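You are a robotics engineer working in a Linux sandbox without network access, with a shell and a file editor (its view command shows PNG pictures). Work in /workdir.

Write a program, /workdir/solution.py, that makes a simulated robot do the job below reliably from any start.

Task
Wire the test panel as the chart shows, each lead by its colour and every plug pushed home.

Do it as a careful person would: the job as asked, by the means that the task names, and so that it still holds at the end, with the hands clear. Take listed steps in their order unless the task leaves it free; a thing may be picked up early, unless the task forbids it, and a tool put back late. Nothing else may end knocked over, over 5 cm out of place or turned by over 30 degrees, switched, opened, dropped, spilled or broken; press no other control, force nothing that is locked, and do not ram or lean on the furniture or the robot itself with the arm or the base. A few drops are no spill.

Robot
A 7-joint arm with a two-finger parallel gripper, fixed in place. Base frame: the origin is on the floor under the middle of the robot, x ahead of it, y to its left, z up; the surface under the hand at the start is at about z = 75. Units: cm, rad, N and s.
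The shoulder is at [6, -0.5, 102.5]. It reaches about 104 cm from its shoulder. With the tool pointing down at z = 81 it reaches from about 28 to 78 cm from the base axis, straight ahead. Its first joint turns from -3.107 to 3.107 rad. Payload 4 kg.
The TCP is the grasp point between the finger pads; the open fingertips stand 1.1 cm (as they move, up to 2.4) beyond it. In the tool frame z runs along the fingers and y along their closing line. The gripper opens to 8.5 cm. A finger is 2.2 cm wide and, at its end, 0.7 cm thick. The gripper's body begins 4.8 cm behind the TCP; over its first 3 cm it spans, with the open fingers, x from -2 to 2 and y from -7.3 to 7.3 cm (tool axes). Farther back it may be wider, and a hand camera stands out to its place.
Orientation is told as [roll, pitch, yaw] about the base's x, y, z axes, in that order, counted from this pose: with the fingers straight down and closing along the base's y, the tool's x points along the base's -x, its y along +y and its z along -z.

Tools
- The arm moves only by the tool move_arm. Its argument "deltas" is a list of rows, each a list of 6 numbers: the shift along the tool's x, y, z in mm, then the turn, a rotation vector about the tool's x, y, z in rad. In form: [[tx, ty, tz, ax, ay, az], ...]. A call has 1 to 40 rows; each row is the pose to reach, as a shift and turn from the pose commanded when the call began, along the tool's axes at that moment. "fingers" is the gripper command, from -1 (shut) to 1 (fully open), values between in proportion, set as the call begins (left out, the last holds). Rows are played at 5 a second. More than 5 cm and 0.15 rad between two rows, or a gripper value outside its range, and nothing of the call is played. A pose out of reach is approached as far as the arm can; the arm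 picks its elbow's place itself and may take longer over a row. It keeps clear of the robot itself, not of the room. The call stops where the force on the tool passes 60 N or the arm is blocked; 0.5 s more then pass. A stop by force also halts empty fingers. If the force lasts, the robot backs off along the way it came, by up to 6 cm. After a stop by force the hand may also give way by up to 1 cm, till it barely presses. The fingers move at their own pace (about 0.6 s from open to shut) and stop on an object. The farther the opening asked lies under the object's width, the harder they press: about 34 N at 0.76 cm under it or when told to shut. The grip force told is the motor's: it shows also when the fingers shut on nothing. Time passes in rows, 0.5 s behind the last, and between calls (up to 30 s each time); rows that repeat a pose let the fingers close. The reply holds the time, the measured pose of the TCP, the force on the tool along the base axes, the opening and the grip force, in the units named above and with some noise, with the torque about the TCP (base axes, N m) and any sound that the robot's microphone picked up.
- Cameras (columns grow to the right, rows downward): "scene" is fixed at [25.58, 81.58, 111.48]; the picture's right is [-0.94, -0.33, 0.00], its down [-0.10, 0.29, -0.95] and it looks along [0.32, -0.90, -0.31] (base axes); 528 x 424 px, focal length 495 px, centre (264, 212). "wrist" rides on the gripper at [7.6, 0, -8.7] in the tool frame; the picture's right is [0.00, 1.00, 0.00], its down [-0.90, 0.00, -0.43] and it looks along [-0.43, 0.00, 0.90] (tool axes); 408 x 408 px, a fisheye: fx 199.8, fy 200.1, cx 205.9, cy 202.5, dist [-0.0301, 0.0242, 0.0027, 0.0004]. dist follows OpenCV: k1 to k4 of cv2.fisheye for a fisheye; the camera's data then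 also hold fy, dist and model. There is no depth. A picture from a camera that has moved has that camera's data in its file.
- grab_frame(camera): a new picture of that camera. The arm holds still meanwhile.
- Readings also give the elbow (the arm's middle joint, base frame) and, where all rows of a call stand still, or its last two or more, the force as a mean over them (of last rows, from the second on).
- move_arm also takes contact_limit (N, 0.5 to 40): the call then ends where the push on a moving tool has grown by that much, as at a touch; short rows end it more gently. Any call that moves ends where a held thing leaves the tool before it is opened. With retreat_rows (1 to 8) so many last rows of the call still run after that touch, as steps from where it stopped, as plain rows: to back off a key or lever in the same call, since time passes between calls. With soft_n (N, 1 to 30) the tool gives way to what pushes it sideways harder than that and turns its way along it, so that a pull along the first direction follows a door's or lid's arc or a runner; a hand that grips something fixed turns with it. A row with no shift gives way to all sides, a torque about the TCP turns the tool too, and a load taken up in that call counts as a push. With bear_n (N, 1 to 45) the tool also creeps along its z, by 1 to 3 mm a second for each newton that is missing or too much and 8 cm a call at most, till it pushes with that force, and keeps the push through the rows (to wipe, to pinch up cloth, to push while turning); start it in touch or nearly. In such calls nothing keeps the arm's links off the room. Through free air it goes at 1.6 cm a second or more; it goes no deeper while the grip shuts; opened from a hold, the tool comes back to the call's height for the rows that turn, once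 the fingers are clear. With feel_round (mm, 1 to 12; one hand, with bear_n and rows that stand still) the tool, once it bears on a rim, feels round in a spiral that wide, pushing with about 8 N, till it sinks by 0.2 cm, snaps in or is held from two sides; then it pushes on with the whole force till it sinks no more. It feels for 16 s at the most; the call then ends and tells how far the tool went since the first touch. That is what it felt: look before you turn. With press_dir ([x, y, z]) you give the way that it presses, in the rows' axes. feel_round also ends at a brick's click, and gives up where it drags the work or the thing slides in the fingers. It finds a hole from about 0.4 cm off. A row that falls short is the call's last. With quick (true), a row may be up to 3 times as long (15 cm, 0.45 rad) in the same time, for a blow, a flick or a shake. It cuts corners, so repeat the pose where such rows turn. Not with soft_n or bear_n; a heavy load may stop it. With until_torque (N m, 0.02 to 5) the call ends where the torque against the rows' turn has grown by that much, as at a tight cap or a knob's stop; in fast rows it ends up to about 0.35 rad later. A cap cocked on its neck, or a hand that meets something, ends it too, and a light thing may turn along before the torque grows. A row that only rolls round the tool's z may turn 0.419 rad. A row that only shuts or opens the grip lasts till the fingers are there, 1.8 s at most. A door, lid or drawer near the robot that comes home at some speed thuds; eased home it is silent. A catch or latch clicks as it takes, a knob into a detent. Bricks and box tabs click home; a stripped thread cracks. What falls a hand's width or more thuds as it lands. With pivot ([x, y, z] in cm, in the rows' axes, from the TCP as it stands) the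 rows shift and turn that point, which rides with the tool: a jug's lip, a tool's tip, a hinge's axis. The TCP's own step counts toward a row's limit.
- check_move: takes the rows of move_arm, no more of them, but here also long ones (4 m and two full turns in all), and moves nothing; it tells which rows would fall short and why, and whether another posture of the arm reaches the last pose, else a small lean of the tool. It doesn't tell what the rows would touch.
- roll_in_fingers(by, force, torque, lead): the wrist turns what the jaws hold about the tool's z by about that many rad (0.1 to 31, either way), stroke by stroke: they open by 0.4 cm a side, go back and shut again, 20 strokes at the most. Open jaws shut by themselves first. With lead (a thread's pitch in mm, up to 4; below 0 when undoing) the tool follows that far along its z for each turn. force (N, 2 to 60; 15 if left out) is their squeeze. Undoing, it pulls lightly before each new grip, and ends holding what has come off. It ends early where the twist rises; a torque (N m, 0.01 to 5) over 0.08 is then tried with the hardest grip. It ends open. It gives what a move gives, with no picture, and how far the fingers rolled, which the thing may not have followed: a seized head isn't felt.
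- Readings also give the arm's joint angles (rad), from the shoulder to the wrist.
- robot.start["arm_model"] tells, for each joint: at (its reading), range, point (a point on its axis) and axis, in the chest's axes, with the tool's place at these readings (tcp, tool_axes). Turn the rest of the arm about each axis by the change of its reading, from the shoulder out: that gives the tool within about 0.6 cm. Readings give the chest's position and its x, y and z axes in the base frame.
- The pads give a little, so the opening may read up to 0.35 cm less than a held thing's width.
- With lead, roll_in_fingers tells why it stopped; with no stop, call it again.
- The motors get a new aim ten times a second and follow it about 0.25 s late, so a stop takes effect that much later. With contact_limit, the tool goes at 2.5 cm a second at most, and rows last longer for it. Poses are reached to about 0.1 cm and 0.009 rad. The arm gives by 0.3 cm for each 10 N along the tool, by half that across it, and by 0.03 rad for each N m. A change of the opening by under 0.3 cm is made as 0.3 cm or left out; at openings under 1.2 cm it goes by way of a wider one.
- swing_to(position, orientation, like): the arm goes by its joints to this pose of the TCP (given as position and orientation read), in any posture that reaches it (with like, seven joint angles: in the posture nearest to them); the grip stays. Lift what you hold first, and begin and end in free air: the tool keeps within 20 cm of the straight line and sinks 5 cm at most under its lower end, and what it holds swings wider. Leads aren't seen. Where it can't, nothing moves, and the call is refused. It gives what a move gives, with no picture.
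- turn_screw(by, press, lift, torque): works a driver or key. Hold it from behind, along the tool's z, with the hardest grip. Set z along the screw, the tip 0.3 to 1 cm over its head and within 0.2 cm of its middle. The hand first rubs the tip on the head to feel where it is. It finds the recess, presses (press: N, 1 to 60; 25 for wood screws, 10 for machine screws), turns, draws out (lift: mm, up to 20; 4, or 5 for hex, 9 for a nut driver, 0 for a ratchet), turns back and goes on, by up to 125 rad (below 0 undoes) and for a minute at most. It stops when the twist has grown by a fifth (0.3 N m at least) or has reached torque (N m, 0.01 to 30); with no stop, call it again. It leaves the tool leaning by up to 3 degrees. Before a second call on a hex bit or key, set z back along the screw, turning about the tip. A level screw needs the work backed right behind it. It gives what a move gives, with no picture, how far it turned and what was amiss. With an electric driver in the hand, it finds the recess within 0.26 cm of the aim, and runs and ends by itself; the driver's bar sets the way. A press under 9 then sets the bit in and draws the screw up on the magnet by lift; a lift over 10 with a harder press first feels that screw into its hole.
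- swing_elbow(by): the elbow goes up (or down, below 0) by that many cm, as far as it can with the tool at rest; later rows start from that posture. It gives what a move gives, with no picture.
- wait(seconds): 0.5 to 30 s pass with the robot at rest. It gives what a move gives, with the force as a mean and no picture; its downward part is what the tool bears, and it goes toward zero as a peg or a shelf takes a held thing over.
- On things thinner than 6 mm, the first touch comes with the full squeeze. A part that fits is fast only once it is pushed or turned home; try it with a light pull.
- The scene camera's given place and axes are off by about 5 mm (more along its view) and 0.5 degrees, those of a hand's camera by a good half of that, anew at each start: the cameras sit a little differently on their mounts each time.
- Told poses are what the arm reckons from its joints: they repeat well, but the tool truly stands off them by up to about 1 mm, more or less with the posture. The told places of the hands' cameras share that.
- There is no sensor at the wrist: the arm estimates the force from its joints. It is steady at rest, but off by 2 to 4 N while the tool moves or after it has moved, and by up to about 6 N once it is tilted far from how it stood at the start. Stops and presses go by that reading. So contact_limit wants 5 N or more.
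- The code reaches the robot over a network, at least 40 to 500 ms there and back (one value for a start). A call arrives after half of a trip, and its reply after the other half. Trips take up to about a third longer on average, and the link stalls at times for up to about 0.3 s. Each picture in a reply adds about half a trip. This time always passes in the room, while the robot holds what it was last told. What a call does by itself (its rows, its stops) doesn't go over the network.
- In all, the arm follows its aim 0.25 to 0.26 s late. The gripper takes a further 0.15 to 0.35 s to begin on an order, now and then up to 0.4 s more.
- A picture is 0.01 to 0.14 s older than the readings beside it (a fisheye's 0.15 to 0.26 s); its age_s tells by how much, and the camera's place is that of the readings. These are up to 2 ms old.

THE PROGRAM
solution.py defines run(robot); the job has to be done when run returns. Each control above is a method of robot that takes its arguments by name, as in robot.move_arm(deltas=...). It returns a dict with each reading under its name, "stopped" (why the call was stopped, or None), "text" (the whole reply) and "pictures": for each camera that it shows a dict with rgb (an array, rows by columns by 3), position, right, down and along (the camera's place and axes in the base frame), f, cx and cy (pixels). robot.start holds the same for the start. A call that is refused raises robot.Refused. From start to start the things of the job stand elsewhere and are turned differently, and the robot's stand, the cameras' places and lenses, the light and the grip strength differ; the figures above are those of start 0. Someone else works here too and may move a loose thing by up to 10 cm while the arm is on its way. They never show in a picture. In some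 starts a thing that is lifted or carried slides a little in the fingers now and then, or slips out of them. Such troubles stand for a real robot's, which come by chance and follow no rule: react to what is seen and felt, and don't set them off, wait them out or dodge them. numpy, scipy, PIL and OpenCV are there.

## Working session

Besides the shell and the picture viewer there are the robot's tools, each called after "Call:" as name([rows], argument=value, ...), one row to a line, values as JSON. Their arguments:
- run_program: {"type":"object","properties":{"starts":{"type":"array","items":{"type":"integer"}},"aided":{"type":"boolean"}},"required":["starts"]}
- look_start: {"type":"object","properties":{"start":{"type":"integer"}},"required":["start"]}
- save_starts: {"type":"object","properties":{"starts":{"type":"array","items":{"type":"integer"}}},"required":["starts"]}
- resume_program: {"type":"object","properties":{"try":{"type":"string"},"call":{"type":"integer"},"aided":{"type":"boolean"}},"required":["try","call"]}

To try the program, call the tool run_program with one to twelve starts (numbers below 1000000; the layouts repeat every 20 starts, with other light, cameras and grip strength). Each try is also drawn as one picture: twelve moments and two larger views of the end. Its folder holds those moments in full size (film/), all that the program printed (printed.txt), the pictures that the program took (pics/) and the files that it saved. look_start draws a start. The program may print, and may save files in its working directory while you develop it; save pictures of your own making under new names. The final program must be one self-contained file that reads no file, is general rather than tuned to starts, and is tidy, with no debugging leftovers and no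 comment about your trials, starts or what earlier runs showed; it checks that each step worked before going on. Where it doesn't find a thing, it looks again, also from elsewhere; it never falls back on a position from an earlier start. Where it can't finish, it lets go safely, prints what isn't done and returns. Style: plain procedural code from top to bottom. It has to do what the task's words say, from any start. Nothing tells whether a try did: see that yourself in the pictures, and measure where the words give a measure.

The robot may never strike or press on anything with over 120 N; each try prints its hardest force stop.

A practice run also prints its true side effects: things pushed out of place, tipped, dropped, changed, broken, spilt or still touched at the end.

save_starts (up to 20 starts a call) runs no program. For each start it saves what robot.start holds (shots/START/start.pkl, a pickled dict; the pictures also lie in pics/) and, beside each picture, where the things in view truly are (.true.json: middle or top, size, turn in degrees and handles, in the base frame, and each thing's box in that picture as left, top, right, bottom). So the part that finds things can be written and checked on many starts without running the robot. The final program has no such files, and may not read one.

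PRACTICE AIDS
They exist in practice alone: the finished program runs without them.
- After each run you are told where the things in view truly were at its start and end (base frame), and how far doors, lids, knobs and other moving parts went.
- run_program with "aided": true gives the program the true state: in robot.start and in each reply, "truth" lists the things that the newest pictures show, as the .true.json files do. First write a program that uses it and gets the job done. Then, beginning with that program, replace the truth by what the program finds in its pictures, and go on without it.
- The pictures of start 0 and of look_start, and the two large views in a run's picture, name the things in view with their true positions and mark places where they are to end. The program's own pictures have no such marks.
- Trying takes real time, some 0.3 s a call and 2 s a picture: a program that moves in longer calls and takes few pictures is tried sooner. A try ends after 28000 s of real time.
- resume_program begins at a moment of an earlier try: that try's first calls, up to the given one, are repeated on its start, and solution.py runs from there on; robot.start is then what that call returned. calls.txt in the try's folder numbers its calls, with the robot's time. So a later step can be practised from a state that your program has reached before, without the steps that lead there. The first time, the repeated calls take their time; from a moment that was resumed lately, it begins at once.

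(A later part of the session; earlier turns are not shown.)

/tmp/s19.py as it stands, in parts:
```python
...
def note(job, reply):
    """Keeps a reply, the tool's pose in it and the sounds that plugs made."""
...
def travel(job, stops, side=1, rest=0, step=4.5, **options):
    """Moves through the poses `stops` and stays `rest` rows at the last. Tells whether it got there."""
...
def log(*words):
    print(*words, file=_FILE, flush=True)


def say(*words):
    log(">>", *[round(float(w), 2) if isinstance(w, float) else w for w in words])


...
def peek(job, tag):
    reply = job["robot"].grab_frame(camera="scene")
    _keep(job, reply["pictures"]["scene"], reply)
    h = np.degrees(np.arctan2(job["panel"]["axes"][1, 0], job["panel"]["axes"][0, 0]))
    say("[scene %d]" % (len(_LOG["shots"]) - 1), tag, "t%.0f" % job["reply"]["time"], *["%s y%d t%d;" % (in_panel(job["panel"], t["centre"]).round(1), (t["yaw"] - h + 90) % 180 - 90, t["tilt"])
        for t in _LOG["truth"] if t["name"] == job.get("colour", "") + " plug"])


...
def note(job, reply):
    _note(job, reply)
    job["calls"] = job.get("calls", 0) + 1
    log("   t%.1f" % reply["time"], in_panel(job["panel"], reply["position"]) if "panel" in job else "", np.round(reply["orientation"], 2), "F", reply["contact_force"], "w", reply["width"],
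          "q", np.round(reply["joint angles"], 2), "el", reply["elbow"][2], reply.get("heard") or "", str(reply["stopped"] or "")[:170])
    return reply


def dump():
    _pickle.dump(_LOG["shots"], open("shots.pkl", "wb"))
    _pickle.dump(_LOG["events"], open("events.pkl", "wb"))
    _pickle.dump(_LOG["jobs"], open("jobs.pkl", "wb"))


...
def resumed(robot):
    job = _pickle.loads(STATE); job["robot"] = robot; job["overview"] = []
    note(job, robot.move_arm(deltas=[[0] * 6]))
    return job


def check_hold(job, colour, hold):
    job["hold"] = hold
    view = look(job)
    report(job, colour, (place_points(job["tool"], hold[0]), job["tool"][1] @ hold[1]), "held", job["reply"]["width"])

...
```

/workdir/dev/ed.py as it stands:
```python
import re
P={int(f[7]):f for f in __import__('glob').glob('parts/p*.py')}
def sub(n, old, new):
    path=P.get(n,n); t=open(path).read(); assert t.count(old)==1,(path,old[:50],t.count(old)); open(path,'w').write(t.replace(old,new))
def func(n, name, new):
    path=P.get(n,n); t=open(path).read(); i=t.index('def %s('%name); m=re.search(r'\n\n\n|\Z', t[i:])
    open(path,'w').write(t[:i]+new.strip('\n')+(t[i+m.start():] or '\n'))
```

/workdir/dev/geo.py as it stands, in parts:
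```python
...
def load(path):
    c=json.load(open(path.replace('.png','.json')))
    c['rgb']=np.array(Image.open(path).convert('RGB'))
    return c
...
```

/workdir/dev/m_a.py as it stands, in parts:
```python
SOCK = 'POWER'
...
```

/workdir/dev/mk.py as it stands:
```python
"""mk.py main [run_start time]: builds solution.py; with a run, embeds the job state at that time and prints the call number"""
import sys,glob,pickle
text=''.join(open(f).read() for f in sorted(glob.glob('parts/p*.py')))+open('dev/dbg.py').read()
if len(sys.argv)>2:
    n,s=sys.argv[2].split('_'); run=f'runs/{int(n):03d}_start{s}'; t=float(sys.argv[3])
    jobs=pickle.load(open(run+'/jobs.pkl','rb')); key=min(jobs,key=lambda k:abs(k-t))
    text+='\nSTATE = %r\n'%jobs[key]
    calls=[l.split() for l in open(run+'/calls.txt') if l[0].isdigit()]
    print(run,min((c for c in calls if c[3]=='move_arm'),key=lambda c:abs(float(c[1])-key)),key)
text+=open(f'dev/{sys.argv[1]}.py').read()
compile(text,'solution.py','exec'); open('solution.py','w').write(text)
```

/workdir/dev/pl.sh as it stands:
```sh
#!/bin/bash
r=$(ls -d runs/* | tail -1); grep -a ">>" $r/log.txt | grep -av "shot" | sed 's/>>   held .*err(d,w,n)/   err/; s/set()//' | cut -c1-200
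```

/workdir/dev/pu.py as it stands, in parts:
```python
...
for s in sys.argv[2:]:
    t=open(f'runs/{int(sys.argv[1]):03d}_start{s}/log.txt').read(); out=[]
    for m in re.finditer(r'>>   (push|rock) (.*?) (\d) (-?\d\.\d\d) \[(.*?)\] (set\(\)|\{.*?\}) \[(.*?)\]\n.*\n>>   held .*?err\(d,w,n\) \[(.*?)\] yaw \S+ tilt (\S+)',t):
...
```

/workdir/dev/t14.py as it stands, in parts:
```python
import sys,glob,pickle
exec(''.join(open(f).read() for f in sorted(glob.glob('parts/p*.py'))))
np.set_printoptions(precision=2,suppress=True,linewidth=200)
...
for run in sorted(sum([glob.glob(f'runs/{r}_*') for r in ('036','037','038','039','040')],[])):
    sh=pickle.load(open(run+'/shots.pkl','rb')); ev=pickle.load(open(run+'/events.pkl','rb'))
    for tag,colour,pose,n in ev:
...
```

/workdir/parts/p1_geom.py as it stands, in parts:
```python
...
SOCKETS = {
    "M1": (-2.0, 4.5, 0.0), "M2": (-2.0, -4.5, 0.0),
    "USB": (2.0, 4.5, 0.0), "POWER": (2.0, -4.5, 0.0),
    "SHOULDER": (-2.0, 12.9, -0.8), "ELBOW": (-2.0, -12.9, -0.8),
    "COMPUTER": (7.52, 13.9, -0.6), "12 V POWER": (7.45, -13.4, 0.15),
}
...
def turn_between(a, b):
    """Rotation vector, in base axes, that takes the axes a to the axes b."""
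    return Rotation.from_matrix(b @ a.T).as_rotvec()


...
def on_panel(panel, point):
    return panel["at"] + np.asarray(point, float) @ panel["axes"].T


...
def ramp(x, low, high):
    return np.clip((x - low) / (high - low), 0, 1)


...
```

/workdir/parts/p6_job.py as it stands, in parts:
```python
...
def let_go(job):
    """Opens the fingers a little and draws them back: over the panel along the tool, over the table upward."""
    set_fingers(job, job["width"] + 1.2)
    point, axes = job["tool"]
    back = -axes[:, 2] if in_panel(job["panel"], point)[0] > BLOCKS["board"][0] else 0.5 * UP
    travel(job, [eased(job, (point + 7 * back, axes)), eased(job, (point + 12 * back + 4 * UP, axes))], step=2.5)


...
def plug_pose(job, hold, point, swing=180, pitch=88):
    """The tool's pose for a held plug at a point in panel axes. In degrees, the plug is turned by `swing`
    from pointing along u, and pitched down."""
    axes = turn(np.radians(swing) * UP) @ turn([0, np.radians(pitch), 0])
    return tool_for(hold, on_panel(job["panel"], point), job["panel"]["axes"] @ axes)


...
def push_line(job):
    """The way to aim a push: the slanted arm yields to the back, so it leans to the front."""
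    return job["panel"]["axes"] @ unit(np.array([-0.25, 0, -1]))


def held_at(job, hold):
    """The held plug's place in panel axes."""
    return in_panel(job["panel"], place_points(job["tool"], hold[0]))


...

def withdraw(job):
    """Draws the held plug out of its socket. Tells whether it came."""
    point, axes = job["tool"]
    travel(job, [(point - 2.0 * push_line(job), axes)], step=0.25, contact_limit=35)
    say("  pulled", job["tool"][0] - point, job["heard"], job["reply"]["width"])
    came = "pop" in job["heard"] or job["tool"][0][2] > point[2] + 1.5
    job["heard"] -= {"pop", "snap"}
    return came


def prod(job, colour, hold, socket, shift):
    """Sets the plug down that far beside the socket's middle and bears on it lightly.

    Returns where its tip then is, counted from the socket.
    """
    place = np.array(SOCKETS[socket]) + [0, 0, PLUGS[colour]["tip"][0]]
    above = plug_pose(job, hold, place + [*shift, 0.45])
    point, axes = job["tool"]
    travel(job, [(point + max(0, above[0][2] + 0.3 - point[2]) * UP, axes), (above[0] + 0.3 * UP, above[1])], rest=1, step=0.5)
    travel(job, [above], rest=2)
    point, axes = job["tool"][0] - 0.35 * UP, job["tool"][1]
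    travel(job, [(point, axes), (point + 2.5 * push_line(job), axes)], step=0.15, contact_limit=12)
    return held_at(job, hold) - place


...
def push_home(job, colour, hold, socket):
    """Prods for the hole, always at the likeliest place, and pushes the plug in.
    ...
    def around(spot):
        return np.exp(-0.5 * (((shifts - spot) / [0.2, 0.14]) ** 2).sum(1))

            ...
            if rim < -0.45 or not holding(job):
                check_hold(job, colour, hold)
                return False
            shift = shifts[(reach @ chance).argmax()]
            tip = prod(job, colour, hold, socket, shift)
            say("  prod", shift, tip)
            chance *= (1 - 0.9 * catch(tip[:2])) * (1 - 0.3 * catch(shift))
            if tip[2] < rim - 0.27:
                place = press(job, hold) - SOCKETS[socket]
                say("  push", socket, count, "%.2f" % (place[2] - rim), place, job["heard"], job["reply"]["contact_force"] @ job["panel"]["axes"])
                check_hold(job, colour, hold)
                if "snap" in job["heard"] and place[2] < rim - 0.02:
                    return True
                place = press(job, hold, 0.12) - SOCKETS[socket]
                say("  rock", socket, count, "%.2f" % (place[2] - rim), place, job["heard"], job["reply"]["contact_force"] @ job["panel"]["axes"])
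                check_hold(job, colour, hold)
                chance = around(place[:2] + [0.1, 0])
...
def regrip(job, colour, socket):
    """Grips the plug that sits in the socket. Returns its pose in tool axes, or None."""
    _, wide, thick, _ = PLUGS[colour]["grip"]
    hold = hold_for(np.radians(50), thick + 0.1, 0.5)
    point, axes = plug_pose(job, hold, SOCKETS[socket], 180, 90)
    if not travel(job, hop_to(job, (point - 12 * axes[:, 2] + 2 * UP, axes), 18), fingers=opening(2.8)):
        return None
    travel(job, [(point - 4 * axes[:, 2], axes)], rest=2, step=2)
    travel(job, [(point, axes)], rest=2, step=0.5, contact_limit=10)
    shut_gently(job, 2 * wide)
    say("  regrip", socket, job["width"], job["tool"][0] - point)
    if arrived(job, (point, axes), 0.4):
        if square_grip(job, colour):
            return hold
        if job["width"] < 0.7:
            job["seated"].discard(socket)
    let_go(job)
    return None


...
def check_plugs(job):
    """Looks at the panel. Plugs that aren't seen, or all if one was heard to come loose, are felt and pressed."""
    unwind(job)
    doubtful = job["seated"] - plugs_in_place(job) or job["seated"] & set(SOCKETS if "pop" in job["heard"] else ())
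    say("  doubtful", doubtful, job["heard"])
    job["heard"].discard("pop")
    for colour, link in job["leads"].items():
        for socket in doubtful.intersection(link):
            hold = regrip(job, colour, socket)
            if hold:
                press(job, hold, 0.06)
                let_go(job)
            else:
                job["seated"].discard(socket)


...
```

View /workdir/pics/a.png

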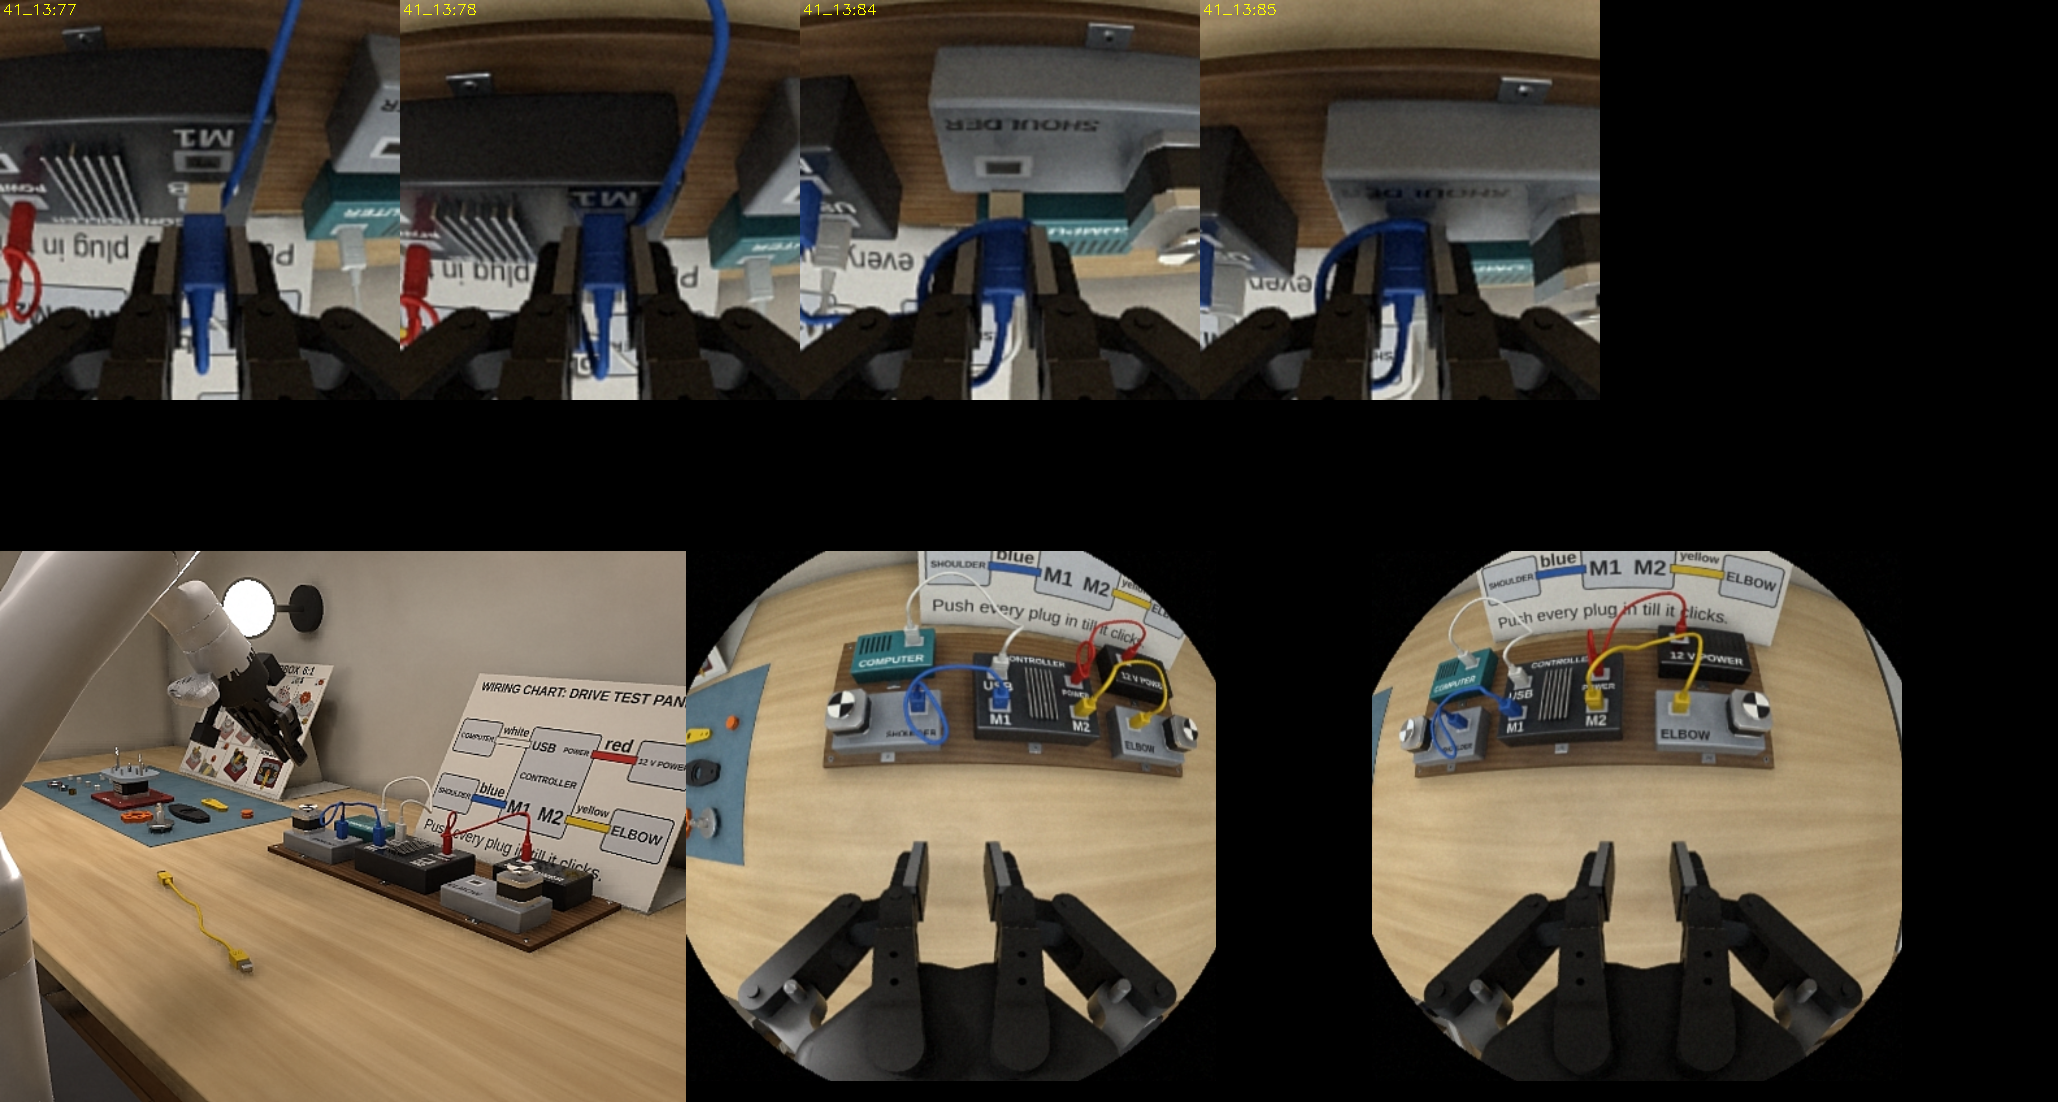

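```bash
cd /workdir && cat > dev/t15.py <<'E'
import sys,re,pickle,glob
exec(''.join(open(f).read() for f in sorted(glob.glob('parts/p*.py'))))
np.set_printoptions(precision=2,suppress=True,linewidth=200)
V=lambda s:np.array([float(x) for x in s.replace(',',' ').split()])
for s in sys.argv[2:]:
    run=f'runs/{int(sys.argv[1]):03d}_start{s}'
    t=open(run+'/log.txt').read(); sh=pickle.load(open(run+'/shots.pkl','rb')); n=0
    for m in re.finditer(r'\] \[([^\]]*)\] F \[([^\]]*)\][^\n]*\n>>   prod \[(.*?)\] \[(.*?)\]\n   t\S+ \[.*?\] \[(.*?)\] F \[(.*?)\].*\n>>   push (.*?) (\d) (-?\d\.\d\d) \[(.*?)\] (set\(\)|\{.*?\}) \[(.*?)\]\n>> \[shot (\d+)\]\n>>   held .*?err\(d,w,n\) \[(.*?)\] yaw (\S+) tilt (\S+)',t):
        c=sh[int(m[13])]; sock=on_panel(c['panel'],SOCKETS[m[7]])
        tr=min((x for x in c['truth'] if 'plug' in x['name']),key=lambda x:np.linalg.norm(np.array(x['centre'])-sock))
        off=(np.array(tr['centre'])-sock)@c['panel']['axes']
        n+=1
        if n<=14: print(s,m[7][:3],'snap' if 'snap' in m[11] else '    ',m[9],'aim',V(m[3]),'tip',V(m[4])[:2],'place',V(m[10])[:2],'pitch',V(m[1])[1],V(m[5])[1],'dF',((V(m[6])-V(m[2]))@c['panel']['axes']).round(),'true uv',off[:2].round(1),'tilt',tr['tilt'],'n',V(m[14])[2])
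E
python3 dev/t15.py 41 16 13 19 18
```

```text
16 USB snap -0.07 aim [-0.02  0.  ] tip [ 0.03 -0.04] place [-0.    0.01] pitch -0.67 -0.69 dF [ 1. -3. 19.] true uv [ 0.1 -0.1] tilt 0 n 0.11
16 COM snap -0.05 aim [0.18 0.  ] tip [ 0.26 -0.01] place [0.16 0.  ] pitch -0.74 -0.76 dF [ 1. -3. 20.] true uv [ 0.1 -0.1] tilt 1 n -0.05
16 POW snap -0.04 aim [-0.02  0.  ] tip [ 0.01 -0.03] place [-0.01 -0.01] pitch -0.68 -0.68 dF [ 2. -1. 17.] true uv [ 0.2 -0.1] tilt 2 n 0.18
16 12  snap -0.03 aim [0.1 0. ] tip [ 0.17 -0.02] place [ 0.17 -0.02] pitch -0.75 -0.75 dF [ 4. -1. 17.] true uv [ 0.1 -0.2] tilt 0 n -0.07
16 M1 snap -0.16 aim [-0.02  0.  ] tip [ 0.04 -0.03] place [0.04 0.  ] pitch -0.68 -0.68 dF [ 2. -1. 14.] true uv [ 0.1 -0.1] tilt 0 n 0.05
16 SHO snap -0.11 aim [0.14 0.  ] tip [ 0.26 -0.07] place [ 0.25 -0.07] pitch -0.9 -0.9 dF [-0. -3. 19.] true uv [ 0.1 -0.2] tilt 1 n -0.12
16 ELB snap -0.10 aim [-0.02  0.  ] tip [-0.02  0.01] place [-0.02 -0.01] pitch -0.68 -0.68 dF [ 0. -1. 16.] true uv [ 0.1 -0.1] tilt 1 n 0.08
16 ELB snap -0.12 aim [-0.02  0.  ] tip [0.03 0.01] place [ 0.   -0.02] pitch -0.68 -0.68 dF [ 0. -2. 18.] true uv [ 0.1 -0.1] tilt 1 n 0.06
16 M2 snap -0.13 aim [-0.02  0.  ] tip [ 0.09 -0.06] place [ 0.01 -0.06] pitch -0.89 -0.89 dF [ 5. -1. 17.] true uv [-0.  -0.1] tilt 1 n -0.04
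13 USB snap -0.04 aim [-0.02  0.  ] tip [-0.02  0.  ] place [-0.05  0.02] pitch -0.67 -0.7 dF [ 1. -3. 21.] true uv [-0.  0.] tilt 1 n 0.02
13 COM snap -0.04 aim [-0.02  0.  ] tip [0.13 0.03] place [0.07 0.01] pitch -0.68 -0.69 dF [ 2. -3. 19.] true uv [0.1 0. ] tilt 3 n -0.01
13 POW snap -0.05 aim [-0.02  0.  ] tip [-0.05  0.  ] place [-0.07  0.02] pitch -0.67 -0.69 dF [-2. -2. 22.] true uv [-0.  0.] tilt 1 n 0.02
13 12  snap -0.04 aim [-0.02  0.  ] tip [0.11 0.01] place [0.07 0.01] pitch -0.68 -0.7 dF [ 1. -1. 21.] true uv [-0.  0.] tilt 0 n -0.09
13 M1      0.43 aim [-0.18  0.  ] tip [-0.15 -0.  ] place [-0.42  0.08] pitch -0.68 -0.68 dF [-5. -3. 22.] true uv [0.2 0. ] tilt 6 n 0.58
13 M1      0.25 aim [-0.62  0.04] tip [-0.71  0.03] place [-0.76  0.06] pitch -0.67 -0.69 dF [-1. -1. 20.] true uv [-0.1  0. ] tilt 4 n 0.62
13 M1      0.39 aim [-0.66  0.08] tip [-0.85  0.06] place [-0.94  0.06] pitch -0.67 -0.69 dF [-0. -1. 20.] true uv [-0.3  0. ] tilt 7 n 0.59
13 M1      0.15 aim [-0.78 -0.04] tip [-1.    0.02] place [-1.2   0.02] pitch -0.67 -0.68 dF [-1. -1. 19.] true uv [-0.3  0. ] tilt 7 n 0.83
13 M1      0.49 aim [-0.02  0.  ] tip [ 0.18 -0.01] place [0.2  0.01] pitch -0.96 -0.97 dF [-0. -1. 23.] true uv [0.2 0. ] tilt 6 n -0.03
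13 M1 snap -0.09 aim [-0.1   0.04] tip [-0.17  0.05] place [-0.18  0.04] pitch -0.95 -0.98 dF [ 0. -2. 20.] true uv [-0.1  0. ] tilt 2 n 0.05
13 M1 snap -0.09 aim [-0.02  0.  ] tip [ 0.08 -0.01] place [ 0.06 -0.01] pitch -0.68 -0.69 dF [ 2. -2. 22.] true uv [ 0.1 -0.1] tilt 2 n 0.0
13 SHO snap -0.12 aim [-0.02  0.  ] tip [-0.05 -0.03] place [-0.08 -0.01] pitch -0.67 -0.7 dF [ 4. -3. 19.] true uv [-0.  0.] tilt 0 n 0.06
13 ELB snap -0.13 aim [-0.02  0.  ] tip [-0.06  0.01] place [-0.12 -0.01] pitch -0.68 -0.68 dF [ 0.  1. 22.] true uv [-0.1  0. ] tilt 1 n 0.04
13 M2 snap -0.13 aim [-0.02  0.  ] tip [-0.09  0.  ] place [-0.09  0.01] pitch -0.95 -0.97 dF [ 2. -0. 22.] true uv [-0.  0.] tilt 1 n 0.04
19 USB snap -0.01 aim [-0.02  0.  ] tip [-0.01 -0.01] place [-0.07 -0.03] pitch -0.88 -0.9 dF [-0. -1. 16.] true uv [-0.1 -0.1] tilt 2 n -0.0
19 USB snap 0.00 aim [-0.14  0.  ] tip [-0.16 -0.05] place [-0.15  0.01] pitch -0.88 -0.9 dF [ 1.  0. 17.] true uv [-0.1  0. ] tilt 1 n 0.08
19 USB snap 0.00 aim [-0.18  0.  ] tip [-0.22 -0.01] place [-0.21 -0.  ] pitch -0.88 -0.9 dF [ 0. -2. 16.] true uv [-0.2  0. ] tilt 3 n 0.04
19 USB snap 0.00 aim [-0.14  0.  ] tip [-0.25 -0.01] place [-0.29 -0.02] pitch -0.88 -0.89 dF [-2. -1. 18.] true uv [-0.2  0. ] tilt 5 n 0.1
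19 USB snap 0.02 aim [-0.02  0.  ] tip [ 0.04 -0.01] place [0.02 0.01] pitch -0.68 -0.68 dF [ 2. -2. 18.] true uv [0. 0.] tilt 4 n -0.0
19 USB snap 0.00 aim [0.1  0.04] tip [ 0.04 -0.02] place [ 0.02 -0.  ] pitch -0.67 -0.68 dF [-0. -0. 17.] true uv [0. 0.] tilt 3 n 0.0
19 USB snap 0.07 aim [0.1 0. ] tip [ 0.04 -0.01] place [-0.02 -0.  ] pitch -0.67 -0.68 dF [ 2. -0. 16.] true uv [0. 0.] tilt 3 n 0.03
19 USB      0.56 aim [0.02 0.12] tip [ 0.07 -0.02] place [ 0.09 -0.01] pitch -0.68 -0.68 dF [ 2. -3. 16.] true uv [0.1 0. ] tilt 6 n 0.02
19 USB snap -0.01 aim [-0.42 -0.04] tip [-0.5 -0. ] place [-0.48 -0.02] pitch -0.67 -0.68 dF [ 3. -0. 16.] true uv [-0.2  0. ] tilt 4 n 0.3
19 USB snap -0.01 aim [-0.38  0.  ] tip [-0.49 -0.02] place [-0.47 -0.01] pitch -0.67 -0.68 dF [ 2. -3. 16.] true uv [-0.2  0. ] tilt 4 n 0.29
19 USB      0.42 aim [0.14 0.  ] tip [ 0.22 -0.06] place [ 0.22 -0.05] pitch -0.68 -0.68 dF [ 1. -1. 17.] true uv [ 0.1 -0.1] tilt 7 n -0.11
19 USB      0.37 aim [ 0.22 -0.04] tip [ 0.17 -0.  ] place [ 0.14 -0.  ] pitch -0.67 -0.68 dF [-0.  1. 16.] true uv [0.1 0. ] tilt 5 n -0.03
19 USB snap 0.01 aim [ 0.22 -0.08] tip [ 0.14 -0.04] place [ 0.12 -0.04] pitch -0.67 -0.68 dF [ 3.  2. 17.] true uv [ 0.  -0.1] tilt 5 n -0.1
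19 USB snap 0.03 aim [ 0.22 -0.04] tip [ 0.16 -0.01] place [ 0.12 -0.06] pitch -0.67 -0.68 dF [ 2. -1. 16.] true uv [ 0.  -0.1] tilt 5 n -0.11
18 USB      0.46 aim [0.14 0.  ] tip [0.17 0.02] place [0.15 0.01] pitch -0.68 -0.67 dF [-2. -2. 18.] true uv [0.2 0.2] tilt 7 n -0.04
18 USB snap -0.02 aim [-0.02  0.04] tip [-0.06 -0.01] place [-0.07 -0.01] pitch -0.67 -0.68 dF [ 4. -9. 17.] true uv [-0.   0.1] tilt 1 n -0.0
18 USB snap -0.03 aim [-0.1   0.04] tip [-0.12  0.02] place [-0.12  0.03] pitch -0.68 -0.68 dF [ 1. -2. 18.] true uv [-0.   0.2] tilt 0 n 0.04
18 COM snap -0.01 aim [0.14 0.  ] tip [ 0.17 -0.01] place [ 0.08 -0.  ] pitch -0.81 -0.83 dF [ 0. -1. 17.] true uv [0.  0.1] tilt 3 n -0.07
18 COM snap 0.01 aim [0.02 0.04] tip [-0.03  0.03] place [-0.02  0.02] pitch -0.81 -0.82 dF [-5. -4. 20.] true uv [-0.1  0.2] tilt 0 n -0.07
18 COM snap 0.00 aim [0.02 0.  ] tip [-0.02  0.02] place [-0.03  0.01] pitch -0.81 -0.82 dF [ 1. -1. 19.] true uv [-0.1  0.2] tilt 1 n -0.06
18 COM snap -0.02 aim [-0.06  0.  ] tip [-0.09  0.03] place [-0.08  0.02] pitch -0.82 -0.83 dF [ 1.  0. 19.] true uv [-0.1  0.2] tilt 1 n -0.0
18 POW snap -0.03 aim [-0.02  0.  ] tip [0.01 0.  ] place [-0.03  0.01] pitch -0.67 -0.68 dF [-2. -1. 20.] true uv [0.  0.1] tilt 3 n 0.05
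18 12  snap -0.04 aim [-0.02  0.  ] tip [0.11 0.02] place [0.11 0.  ] pitch -0.67 -0.69 dF [ 0. -0. 18.] true uv [-0.   0.1] tilt 1 n -0.13
18 M1 snap -0.12 aim [-0.02  0.  ] tip [-0.08  0.  ] place [-0.1   0.04] pitch -0.68 -0.68 dF [-4. -2. 20.] true uv [-0.   0.2] tilt 1 n 0.03
18 SHO      0.39 aim [-0.02  0.  ] tip [0.09 0.04] place [0.09 0.03] pitch -0.69 -0.67 dF [-0. -3. 18.] true uv [0.1 0.2] tilt 3 n -0.07
18 SHO snap -0.10 aim [-0.02  0.04] tip [-0.16  0.05] place [-0.11  0.03] pitch -0.67 -0.68 dF [ 1. -3. 18.] true uv [-0.1  0.2] tilt 3 n -0.05
18 ELB snap -0.11 aim [-0.02  0.  ] tip [-0.03  0.02] place [-0.08  0.03] pitch -0.67 -0.69 dF [ 0. -1. 19.] true uv [-0.1  0.1] tilt 1 n 0.01
18 ELB snap -0.16 aim [-0.02  0.  ] tip [0.19 0.02] place [0.2  0.02] pitch -0.68 -0.69 dF [-3. -0. 19.] true uv [-0.1  0.1] tilt 0 n -0.26
```

```bash
cd /workdir && python3 dev/sm.py 41 19 | sed "s/!!!*/!!/g; s/-DOUBT{[^}]*}/-D/g" | tail -n +5 | cut -c1-3000; grep -a -n "lay down" runs/041_start19/log.txt | head; awk '/===== yellow 1/{f=1} f{print; n++} n>75{exit}' runs/041_start19/log.txt | cut -c1-175 | tail -32
```

```text
  YEL: #144a T20/15-T20/12-IN6!!-D; #166b (-14,-4)r-1p2h156-LOST; #172b (-10,0)r-18p5h123-d3-FAIL4!!-D; #189b (-19,-11)r92p0h213-noplan; #192b PULLx1.57; #192b (-19,-11)r92p1h213-noplan; #195b PULL-T21/3-IN; #199b (-16,-9)r91p1h213-noplan; #202b PULL-T20/-4-T26/-3.4-IN6!!-D; #221b (-15,-15)r91p1h221-noplan; #224b PULL-T20/15-IN3!-D; #232b (-12,-3)r91p1h172-noplan; #235b PULL-T20/12-IN; #239b (-13,-3)r90p1h178-noplan; #242b PULL-T21/3-IN; #246b (-16,-9)r92p1h208-noplan; #249b PULL-T20/-4-IN; #253b (-16,-15)r91p1h221-noplan; #256b PULL-T26/-3.4-IN; #260b (-16,-15)r92p1h219-noplan; #263b PULL-T20/15-IN2!-D; #271b (-12,-3)r91p1h172-noplan; #274b PULL-T20/12-IN;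 #278b (-14,-4)r91p1h179-noplan; #281b PULL-T21/3-IN; #285b (-16,-9)r92p1h206-noplan; #288b PULL-T20/-4-IN; #292b (-15,-15)r91p1h218-noplan; #295b PULL-T26/-3.4-IN; #299b (-16,-14)r91p1h218-noplan; #304b (-16,-14)r92p1h218-noplan; #307b PULL-T20/15-IN; #311b (-12,-2)r89p1h173-noplan; #314b PULL-T20/12-IN2!-D; #322b (-13,-4)r90p1h180-noplan; #325b PULL-T21/3-IN; #329b (-16,-9)r92p0h211-noplan; #332b PULL-T20/-4-IN; #336b (-16,-15)r91p0h225-noplan; #339b PULL-T26/-3.4-IN; #343b (-16,-15)r92p1h218-noplan; #346b PULL-T20/15-T20/12-IN13!!-D; #363b (-13,-4)r91p0h181-noplan; #366b PULL-T21/3-IN8!-D; #374b (-15,-9)r91p1h206-noplan; #377b PULL-T20/-4-T26/-3.4-FAIL11!!-D; #402a T20/15-IN; #412b (-11,-2)r1p39h166-IN;
274:>>   lay down [-24.    11.61  -1.08] 1.59
527:>>   lay down [-24.   -11.28  -1.75] 1.59
583:>>   lay down [-20.   -11.94  -1.44] 1.59
1459:>>   lay down None 0.0
1564:>>   lay down [-19.45 -12.26  -1.08] 1.48
3549:>>   lay down [-16.    19.17  -1.58] 1.48
   t2731.3 [-10.66  -1.35  -0.53] [ 0.4   0.67 -2.28] F [1.1, 0.6, 3.5] w 2.49 q [-2.17  1.33 -1.08  1.36  0.35  1.03  2.08] el 113.09  
   t2733.4 [-10.33  -1.31  -1.43] [ 0.4   0.67 -2.28] F [-0.3, 1.3, 4.1] w 2.49 q [-2.16  1.35 -1.08  1.35  0.35  1.03  2.08] el 112.4  
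   t2734.7 [-10.28  -1.27  -1.48] [ 0.41  0.67 -2.27] F [0.4, 0.6, 2.7] w 2.09 q [-2.16  1.35 -1.08  1.35  0.35  1.02  2.09] el 112.29  
   t2736.1 [-10.28  -1.28  -1.47] [ 0.41  0.67 -2.27] F [0.4, 0.6, 2.7] w 1.68 q [-2.16  1.35 -1.08  1.35  0.35  1.02  2.09] el 112.29  
   t2738.2 [-10.28  -1.28  -1.47] [ 0.41  0.67 -2.27] F [0.4, 0.6, 2.9] w 1.48 q [-2.16  1.35 -1.08  1.35  0.35  1.02  2.09] el 112.29  
>>   gripped 1.48 short [-0.05 -0.01 -0.04]
   t2739.9 [-11.03  -1.41   3.52] [ 0.41  0.67 -2.27] F [-0.1, 1.5, 1.6] w 1.48 q [-2.18  1.26 -1.11  1.38  0.31  1.07  2.05] el 115.8  
>> [shot 176]
>>   held [-11.2   0.1   1.3] rpy [-18.   5. 123.] err(d,w,n) [-0.13  0.03 -0.03] yaw -0.4 tilt -2.9 1.48
   t2745.4 [-3.98 -4.52  5.16] [ 0.   -0.73 -1.57] F [0.6, 2.2, 5.7] w 1.51 q [-1.7   0.75 -0.62  2.04  2.13  0.63  0.96] el 133.38  
>> [shot 177]
>>   held [-1.9 -4.5  3.5] rpy  err(d,w,n) [-0.08 -0.04 -0.11] yaw 1.0 tilt -3.0 1.51
   t2747.9 [-4.16 -5.38  4.89] [ 0.   -0.73 -1.57] F [2.1, 0.7, 4.0] w 1.51 q [-1.73  0.76 -0.62  2.06  2.16  0.63  0.94] el 133.28  
   t2749.3 [-4.03 -5.44  4.52] [ 0.   -0.73 -1.57] F [1.5, 1.3, 4.6] w 1.51 q [-1.73  0.77 -0.62  2.05  2.17  0.64  0.93] el 132.99  
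   t2752.4 [-4.09 -5.42  4.24] [ 0.   -0.75 -1.57] F [1.2, 2.5, 4.9] w 1.51 q [-1.73  0.78 -0.62  2.07  2.21  0.66  0.89] el 132.58  stopped in row 11: the force on the tool c
>>   rim 0.18
   t2754.2 [-4.09 -4.53  4.76] [ 0.   -0.72 -1.57] F [0.0, 1.7, 4.0] w 1.51 q [-1.69  0.75 -0.6   2.03  2.1   0.61  0.97] el 133.49  
   t2755.7 [-4.07 -4.52  4.58] [-0.01 -0.73 -1.57] F [-0.7, 1.8, 5.0] w 1.51 q [-1.69  0.76 -0.6   2.05  2.15  0.64  0.93] el 133.11  
   t2759.8 [-4.07 -4.48  3.41] [-0.01 -0.75 -1.57] F [0.4, -1.7, 5.4] w 1.48 q [-1.7   0.81 -0.61  2.06  2.23  0.7   0.86] el 131.78  stopped in row 16: the force on the tool 
>>   prod [-0.02  0.  ] [ 0.07  0.   -0.63]
   t2765.7 [-4.06 -4.51  3.33] [ 0.   -0.75 -1.58] F [-0.6, -2.1, 20.9] w 1.48 q [-1.7   0.81 -0.61  2.06  2.23  0.69  0.86] el 131.78  
>>   push M2 0 0.30 [ 0.07 -0.    0.48] set() [ 2.1 -0.6 20.9]
>> [shot 178]
>>   held [-1.9 -4.5  1.7] rpy  err(d,w,n) [-0.08  0.05 -0.05] yaw 0.9 tilt -0.9 1.48
   t2775.1 [-4.25 -4.5   2.84] [-0.   -0.73 -1.57] F [0.1, 0.1, 21.7] w 1.48 q [-1.67  0.79 -0.56  2.05  2.22  0.64  0.86] el 132.17 snap 
>>   rock M2 0 -0.24 [-0.18  0.   -0.05] {'snap'} [-0.1  0.1 21.7]
>> [shot 179]
>>   held [-2.1 -4.5  1.2] rpy  err(d,w,n) [-0.05  0.04 -0.03] yaw 0.1 tilt -0.7 1.48
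   t2778.1 [-4.14 -4.54  2.98] [ 0.   -0.7  -1.57] F [3.2, -5.1, -4.5] w 1.48 q [-1.66  0.77 -0.53  2.03  2.14  0.57  0.92] el 132.9  
>>   pulled [-0.04 -0.11  0.14] {'snap'} 1.48
   t2780.4 [-4.18 -5.32  5.32] [-0.   -0.74 -1.56] F [1.3, 0.1, 3.1] w 1.48 q [-1.68  0.72 -0.55  2.06  2.19  0.59  0.89] el 134.19 pop 
   t2781.9 [-4.12 -5.37  4.56] [ 0.   -0.73 -1.58] F [1.6, 1.1, 5.5] w 1.48 q [-1.68  0.74 -0.55  2.05  2.19  0.59  0.88] el 133.71  
```

```bash
cd /workdir && python3 - <<'E'
import sys; sys.path.insert(0,'dev')
from ed import *
func(6,'press','''
def press(job, hold, force, pitch=90):
    """Bears down on a plug in its socket, with the hand at that pitch, and eases off. Returns the plug's place."""
    axes = job["tool"][1]
    lean = turn_between(axes, plug_pose(job, hold, held_at(job, hold), 180, pitch)[1]) @ axes
    rows = [[0, 0, 0, *(share * lean).tolist()] for share in ramp(np.arange(22), -1, 5)]
    way = (push_line(job) @ axes).tolist()
    note(job, job["robot"].move_arm(deltas=rows, bear_n=job["idle"] + force, press_dir=way, pivot=hold[0].tolist()))
    note(job, job["robot"].move_arm(deltas=[[0] * 6] * 8, bear_n=max(job["idle"] + 3, 1), press_dir=way))
    return held_at(job, hold)


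def zero_force(job):
    """Keeps what the force along the push reads in free air."""
    job["idle"] = float(np.clip(-push_line(job) @ job["reply"]["contact_force"], -5, 6))
''')
sub(6,'''    travel(job, [above], rest=2)
''','''    travel(job, [above], rest=2)
    zero_force(job)
''')
sub(6,'''    travel(job, [(point - 4 * axes[:, 2], axes)], rest=2, step=2)
''','''    travel(job, [(point - 4 * axes[:, 2], axes)], rest=2, step=2)
    zero_force(job)
''')
sub(6,'press(job, hold, 0.06)','press(job, hold, 24)')
t=open(P[6]).read(); i=t.index('                place = press(job, hold) - SOCKETS'); j=t.index('                withdraw(job)\n                break')
t=t[:i]+'''                for force, pitch in ((22, 90), (25, 94), (25, 86), (27, 97), (27, 83)):
                    place = press(job, hold, force, pitch) - SOCKETS[socket]
                    say("  push" if pitch == 90 else "  rock", socket, count, "%.2f" % (place[2] - rim), place, job["heard"], job["reply"]["contact_force"] @ job["panel"]["axes"])
                    check_hold(job, colour, hold)
                    if "snap" in job["heard"]:
                        break
                if "snap" in job["heard"] and place[2] < rim + 0.1:
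                    return True
                chance = around(place[:2])
'''+t[j:]
open(P[6],'w').write(t)
E
cat > dev/m_q.py <<'E'
def run(robot):
    job = resumed(robot)
    say("result", push_home(job, job["colour"], job["hold"], SOCK))
    let_go(job)
    peek(job, "end")
    dump()
E
cat > dev/pq.sh <<'E'
#!/bin/bash
# pq.sh RUN_START SHOT SOCKET: resumes push_home at that shot
n=${1%_*}; s=${1#*_}; t=$(grep -a -B1 "\[shot $2\]" $(printf "runs/%03d_start%s" $n $s)/log.txt | head -1 | sed 's/ *t\([0-9.]*\).*/\1/')
(echo; echo; echo "SOCK = '$3'"; cat dev/m_q.py) > dev/m_a.py; python3 dev/mk.py m_a $1 $t
E
chmod +x dev/pq.sh; grep -a -B30 -m1 "push USB" runs/041_start18/log.txt | grep -a shot; grep -a -B40 -m1 "push M1" runs/041_start13/log.txt | grep -a shot;  dev/pq.sh 41_18 13 USB
```

```text
>> [shot 11]
>> [shot 13]
>> [shot 44]
>> [shot 45]
>> [shot 46]
>> [shot 48]
runs/041_start18 ['35', '76.0', 's', 'move_arm'] 76.0
```

Call:
resume_program(try="runs/041_start18", call=35, aided=true)

```text
start 18: the program ran to its end; ended at 109 s after 17 calls; force stops 0; side effects: none; picture: runs/042_start18/film.png
truly, at the start (base frame, cm): blue lead middle [12.3, -39.1, 75.4]; blue plug middle [26.4, -34.4, 75.6], turned -68.0 degrees; blue plug middle [-2.2, -41.9, 75.6], turned -85.0 degrees; yellow lead middle [29.2, -38.6, 75.4]; yellow plug middle [44.0, -40.1, 75.6], turned -93.0 degrees; yellow plug middle [14.4, -36.8, 75.8], turned -96.0 degrees; white lead middle [5.4, -45.6, 75.3]; white plug middle [20.0, -44.8, 75.4], turned -86.0 degrees; white plug middle [-9.3, -46.7, 75.4], turned -86.0 degrees; red lead middle [38.4, -51.6, 75.3]; red plug middle [53.0, -53.3, 75.5], turned -97.0 degrees; red plug middle [23.8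, -49.8, 75.5], turned -97.0 degrees
truly, at the end (base frame, cm): blue lead middle [12.3, -39.1, 75.4]; blue plug middle [26.4, -34.4, 75.6], turned -68.0 degrees; blue plug middle [-2.2, -41.9, 75.6], turned -85.0 degrees; yellow lead middle [29.2, -38.6, 75.4]; yellow plug middle [44.0, -40.1, 75.6], turned -93.0 degrees; yellow plug middle [14.4, -36.8, 75.8], turned -96.0 degrees; white lead middle [28.7, -61.4, 79.8]; white plug middle [30.8, -49.4, 75.6], turned 167.0 degrees; white plug middle [26.3, -63.6, 80.8], turned -180.0 degrees; red lead middle [38.3, -51.9, 75.3]; red plug middle [53.0, -53.3, 75.5], turned -97.0 degrees; red plug middle [23.8, -49.9, 75.5], turned -101.0 degrees; wiring chart middle [21.6, -83.8, 88.3], turned 178.0 degrees
```

```bash
cd /workdir && cut -c1-135 runs/042_start18/log.txt; grep -a -B70 -m1 "push M1" runs/041_start13/log.txt | grep -a ">>" | cut -c1-140 | tail -22
```

```text
   t77.0 [0.15 4.7  5.24] [ 0.   -0.66 -1.57] F [-2.4, -2.0, 1.5] w 1.61 q [-0.96  0.74  0.26  1.76  1.1   0.12  1.61] el 133.61  
>> [shot 0]
>>   held [2.1 4.7 3.7] rpy  err(d,w,n) [-0.03  0.09 -0.02] yaw 0.1 tilt -6.1 1.61
   t79.4 [0.05 3.56 4.54] [ 0.   -0.66 -1.57] F [-1.4, -2.3, 1.3] w 1.61 q [-0.94  0.75  0.33  1.79  1.12  0.06  1.58] el 133.2  
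   t80.7 [0.24 3.6  4.26] [-0.01 -0.66 -1.56] F [-1.2, -2.3, 1.9] w 1.61 q [-0.96  0.75  0.29  1.77  1.12  0.09  1.59] el 133.09  
   t83.6 [0.11 3.57 3.9 ] [-0.   -0.66 -1.57] F [-2.1, -3.2, 3.4] w 1.61 q [-0.93  0.76  0.34  1.78  1.13  0.05  1.56] el 132.7  stoppe
>>   rim 0.1
   t85.3 [0.15 4.52 4.48] [-0.01 -0.66 -1.57] F [-3.1, -2.0, 1.9] w 1.61 q [-0.96  0.75  0.27  1.76  1.12  0.11  1.58] el 133.1  
   t86.7 [0.16 4.52 4.28] [ 0.   -0.66 -1.57] F [-2.0, -1.9, 2.3] w 1.61 q [-0.96  0.75  0.28  1.76  1.12  0.1   1.58] el 132.99  
   t89.6 [0.05 4.53 3.85] [ 0.   -0.67 -1.58] F [-2.5, -2.9, 4.5] w 1.61 q [-0.89  0.77  0.36  1.78  1.13  0.05  1.53] el 132.49  stopp
>>   prod [-0.02  0.  ] [-0.06  0.03  0.06]
   t91.2 [0.35 4.51 4.56] [ 0.   -0.66 -1.57] F [-2.7, -3.0, 2.4] w 1.61 q [-0.97  0.75  0.25  1.76  1.12  0.12  1.59] el 133.21  
   t92.5 [0.25 4.52 4.26] [ 0.   -0.66 -1.56] F [-3.4, -2.4, 2.6] w 1.61 q [-0.96  0.76  0.28  1.76  1.13  0.09  1.58] el 132.99  
   t96.1 [0.25 4.52 3.46] [ 0.   -0.67 -1.57] F [-2.9, -2.0, 4.1] w 1.61 q [-0.87  0.79  0.41  1.78  1.13  0.01  1.52] el 131.9  stoppe
>>   prod [0.14 0.  ] [ 0.14  0.03 -0.33]
   t101.2 [-0.07  4.51  2.66] [ 0.01 -0.71 -1.58] F [-4.6, -1.7, 24.8] w 1.61 q [-0.68  0.88  0.69  1.83  1.   -0.18  1.51] el 128.99 s
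   t103.5 [0.   4.54 2.7 ] [ 0.   -0.69 -1.57] F [-2.5, -5.0, 4.1] w 1.61 q [-0.75  0.84  0.59  1.81  1.08 -0.11  1.49] el 130.19  
>>   push USB 1 -0.24 [-0.05  0.04 -0.14] {'snap'} [ 5.  -2.5  4.1]
>> [shot 1]
>>   held [2.  4.5 1.2] rpy  err(d,w,n) [ 0.16  0.16 -0.01] yaw 0.1 tilt -0.7 1.61
>> result True
   t106.0 [-0.21  4.5   2.54] [ 0.   -0.68 -1.57] F [-3.6, -1.6, 3.0] w 2.76 q [-0.76  0.84  0.56  1.81  1.09 -0.09  1.49] el 130.41  
   t108.1 [-7.8   4.49 15.89] [ 0.   -0.68 -1.57] F [-2.8, -1.7, 2.3] w 2.76 q [-0.97  0.41  0.1   1.92  0.96  0.34  1.78] el 141.01  
>> [scene 2] end t108 [-12.2   9.2  -3.8] y76 t83; [2.  4.7 1.4] y89 t0;
>> [shot 42]
>>   spotted blue 0.77 [-21.75  -4.95  -3.82]
>>   spotted blue 0.75 [-20.75 -36.3   -3.82]
>> [shot 43]
>> [shot 44]
>>   faces [-21.7  -6.1  -3.9] rpy [ 0.  0. 92.] err(d,w,n) [-0.07 -0.02 -0.02] yaw 0.2 tilt -0.4 [(2.6, 0, 0.98), (8.4, 36, 0.95), (4.7, -8
>>   plans [0.4, 0.7, 0.8]
>>   plan 0.4 open 2.8 slant 50 up 1.0 stretch 42.25
>> [shot 45]
>>   confirm 0.99 0.12 [-0.03 -0.   -0.36]
>>   gripped 1.48 short [-0.03 -0.02  0.12]
>> [shot 46]
>>   held [-21.8  -6.    1. ] rpy [-0. -0. 92.] err(d,w,n) [-0.12  0.03  0.5 ] yaw 0.0 tilt -15.0 1.48
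>>   trail (26, 6.5, 4.3, 1.2, 172)
>> [scene 47] hang t377 [-26.7  10.8  21.9] y81 t89; [-16.6  12.2  -2. ] y79 t5;
>> [shot 48]
>>   held [-1.9  4.4  3.8] rpy  err(d,w,n) [-0.23  0.11  0.38] yaw 0.0 tilt -19.4 1.48
>>   rim 0.12
>>   prod [-0.02  0.  ] [-0.    0.02  0.  ]
>>   prod [0.18 0.  ] [ 0.16  0.03 -0.13]
>>   prod [-0.18  0.  ] [-0.15 -0.   -0.2 ]
>>   push M1 2 0.43 [-0.42  0.08  0.56] set() [-2.6  -2.39 22.4 ]
```

```bash
cd /workdir && dev/pq.sh 36_17 28 POWER
```

```text
runs/036_start17 ['104', '243.6', 's', 'move_arm'] 243.6
```

Call:
resume_program(try="runs/036_start17", call=104, aided=true)

```text
start 17: the program ran to its end; ended at 308 s after 26 calls; force stops 0; side effects: none; picture: runs/043_start17/film.png
truly, at the start (base frame, cm): blue lead middle [44.1, -3.8, 75.4]; blue plug middle [46.1, 10.9, 75.6], turned -7.0 degrees; blue plug middle [42.3, -18.6, 75.6], turned -7.0 degrees; yellow lead middle [45.5, 34.0, 75.3]; yellow plug middle [48.7, 48.5, 75.6], turned -12.0 degrees; yellow plug middle [42.8, 19.4, 75.6], turned -9.0 degrees; white lead middle [55.2, -3.4, 75.3]; white plug middle [54.2, 11.2, 75.4], turned 4.0 degrees; white plug middle [56.3, -18.1, 75.4], turned 4.0 degrees; red lead middle [49.5, 34.4, 75.5]; red plug middle [43.8, 47.9, 75.6], turned 22.0 degrees; red plug middle [54.9, 20.7, 75.5], turned 21.0 degrees
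truly, at the end (base frame, cm): blue lead middle [44.1, -3.8, 75.4]; blue plug middle [46.0, 10.9, 75.6], turned -7.0 degrees; blue plug middle [42.3, -18.6, 75.6], turned -7.0 degrees; yellow lead middle [45.5, 34.0, 75.4]; yellow plug middle [48.7, 48.5, 75.6], turned -12.0 degrees; yellow plug middle [42.7, 19.4, 75.6], turned -9.0 degrees; white lead middle [72.0, 24.5, 83.5]; white plug middle [74.1, 30.7, 80.3], turned -90.0 degrees; white plug middle [68.6, 21.3, 80.8], turned -91.0 degrees; red lead middle [65.0, 13.2, 80.5]; red plug middle [53.1, 16.7, 76.1], turned -117.0 degrees; red plug middle [68.6, 12.2, 81.1], turned -90.0 degrees; wiring chart middle [89.1, 20.1, 88.3], turned -93.0 degrees
```

```bash
cd /workdir && dev/pl.sh; dev/pq.sh 36_16 29 POWER
```

```text
   err [-0.17 -0.03 -0.01] yaw 0.2 tilt -7.3 1.12
>>   rim 0.16
>>   prod [-0.02  0.  ] [ 0.17 -0.03 -0.16]
>>   push POWER 0 0.12 [ 0.08 -0.    0.28]  [5.2  0.89 0.9 ]
   err [-0.1   0.02  0.05] yaw -0.0 tilt -3.7 1.09
>>   rock POWER 0 0.19 [ 0.   -0.02  0.35]  [6.6  0.18 0.2 ]
   err [-0.08  0.02  0.12] yaw 0.2 tilt 3.9 1.09
>>   rock POWER 0 0.05 [-0.15  0.    0.21]  [-1.  -0.8  2.3]
   err [0.09 0.   0.16] yaw 0.1 tilt 2.5 1.09
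>>   rock POWER 0 -0.03 [-0.14  0.02  0.13]  [ 5.2  -0.01  2.  ]
   err [ 0.05 -0.    0.14] yaw -0.0 tilt -0.0 1.09
>>   rock POWER 0 -0.46 [-0.43  0.   -0.3 ] {'snap'} [-4.7  -1.39  5.9 ]
   err [ 0.52 -0.01  0.22] yaw 0.4 tilt 6.0 1.12
>> result True
>> [scene 6] end t308 [-13.5  -0.1  -3.3] y62 t74; [ 2.  -4.6  1.7] y89 t2;
runs/036_start16 ['107', '233.0', 's', 'move_arm'] 233.0
```

Call:
resume_program(try="runs/036_start16", call=107, aided=true)

```text
start 16: the program ran to its end; ended at 268 s after 17 calls; force stops 0; side effects: none; picture: runs/044_start16/film.png
truly, at the start (base frame, cm): blue lead middle [56.4, -7.5, 75.4]; blue plug middle [51.0, 6.3, 75.6], turned 22.0 degrees; blue plug middle [62.0, -21.3, 75.6], turned 22.0 degrees; yellow lead middle [48.7, 46.6, 75.4]; yellow plug middle [44.0, 60.7, 75.6], turned 24.0 degrees; yellow plug middle [52.6, 32.3, 75.6], turned 17.0 degrees; white lead middle [52.3, -1.7, 75.3]; white plug middle [57.4, 12.0, 75.4], turned -20.0 degrees; white plug middle [47.4, -15.6, 75.4], turned -20.0 degrees; red lead middle [45.6, 38.6, 75.3]; red plug middle [45.1, 53.2, 75.5], turned 4.0 degrees; red plug middle [45.5, 24.0, 75.5], turned 0.0 degrees
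truly, at the end (base frame, cm): blue lead middle [53.5, -1.6, 75.4]; blue plug middle [47.2, 11.9, 75.6], turned 27.0 degrees; blue plug middle [59.5, -15.2, 75.6], turned 23.0 degrees; yellow lead middle [48.3, 46.3, 75.4]; yellow plug middle [44.1, 60.5, 75.6], turned 17.0 degrees; yellow plug middle [52.6, 32.1, 75.6], turned 19.0 degrees; white lead middle [72.1, 29.7, 83.4]; white plug middle [74.1, 35.7, 80.2], turned -90.0 degrees; white plug middle [68.6, 26.3, 80.8], turned -91.0 degrees; red lead middle [64.8, 18.0, 80.4]; red plug middle [53.0, 22.4, 76.0], turned -133.0 degrees; red plug middle [68.6, 17.3, 81.1], turned -90.0 degrees; wiring chart middle [89.5, 23.9, 88.3], turned -91.0 degrees
```

```bash
cd /workdir && dev/pl.sh
```

```text
   err [-0.03 -0.04  0.08] yaw -0.4 tilt -1.2 1.12
>>   rim 0.12
>>   prod [-0.02  0.  ] [ 0.05 -0.03 -0.37]
>>   push POWER 0 0.13 [ 0.02 -0.03  0.24]  [3.2  0.79 6.3 ]
   err [-0.03 -0.05  0.08] yaw 0.4 tilt -0.8 1.12
>>   rock POWER 0 -0.14 [-0.14 -0.02 -0.03] {'snap'} [4.2  0.69 5.6 ]
   err [ 0.22 -0.05  0.35] yaw 0.3 tilt 2.7 1.12
>> result True
>> [scene 3] end t268 [-13.5   0.6  -3.4] y46 t78; [ 2.1 -4.6  1.7] y89 t2;
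```

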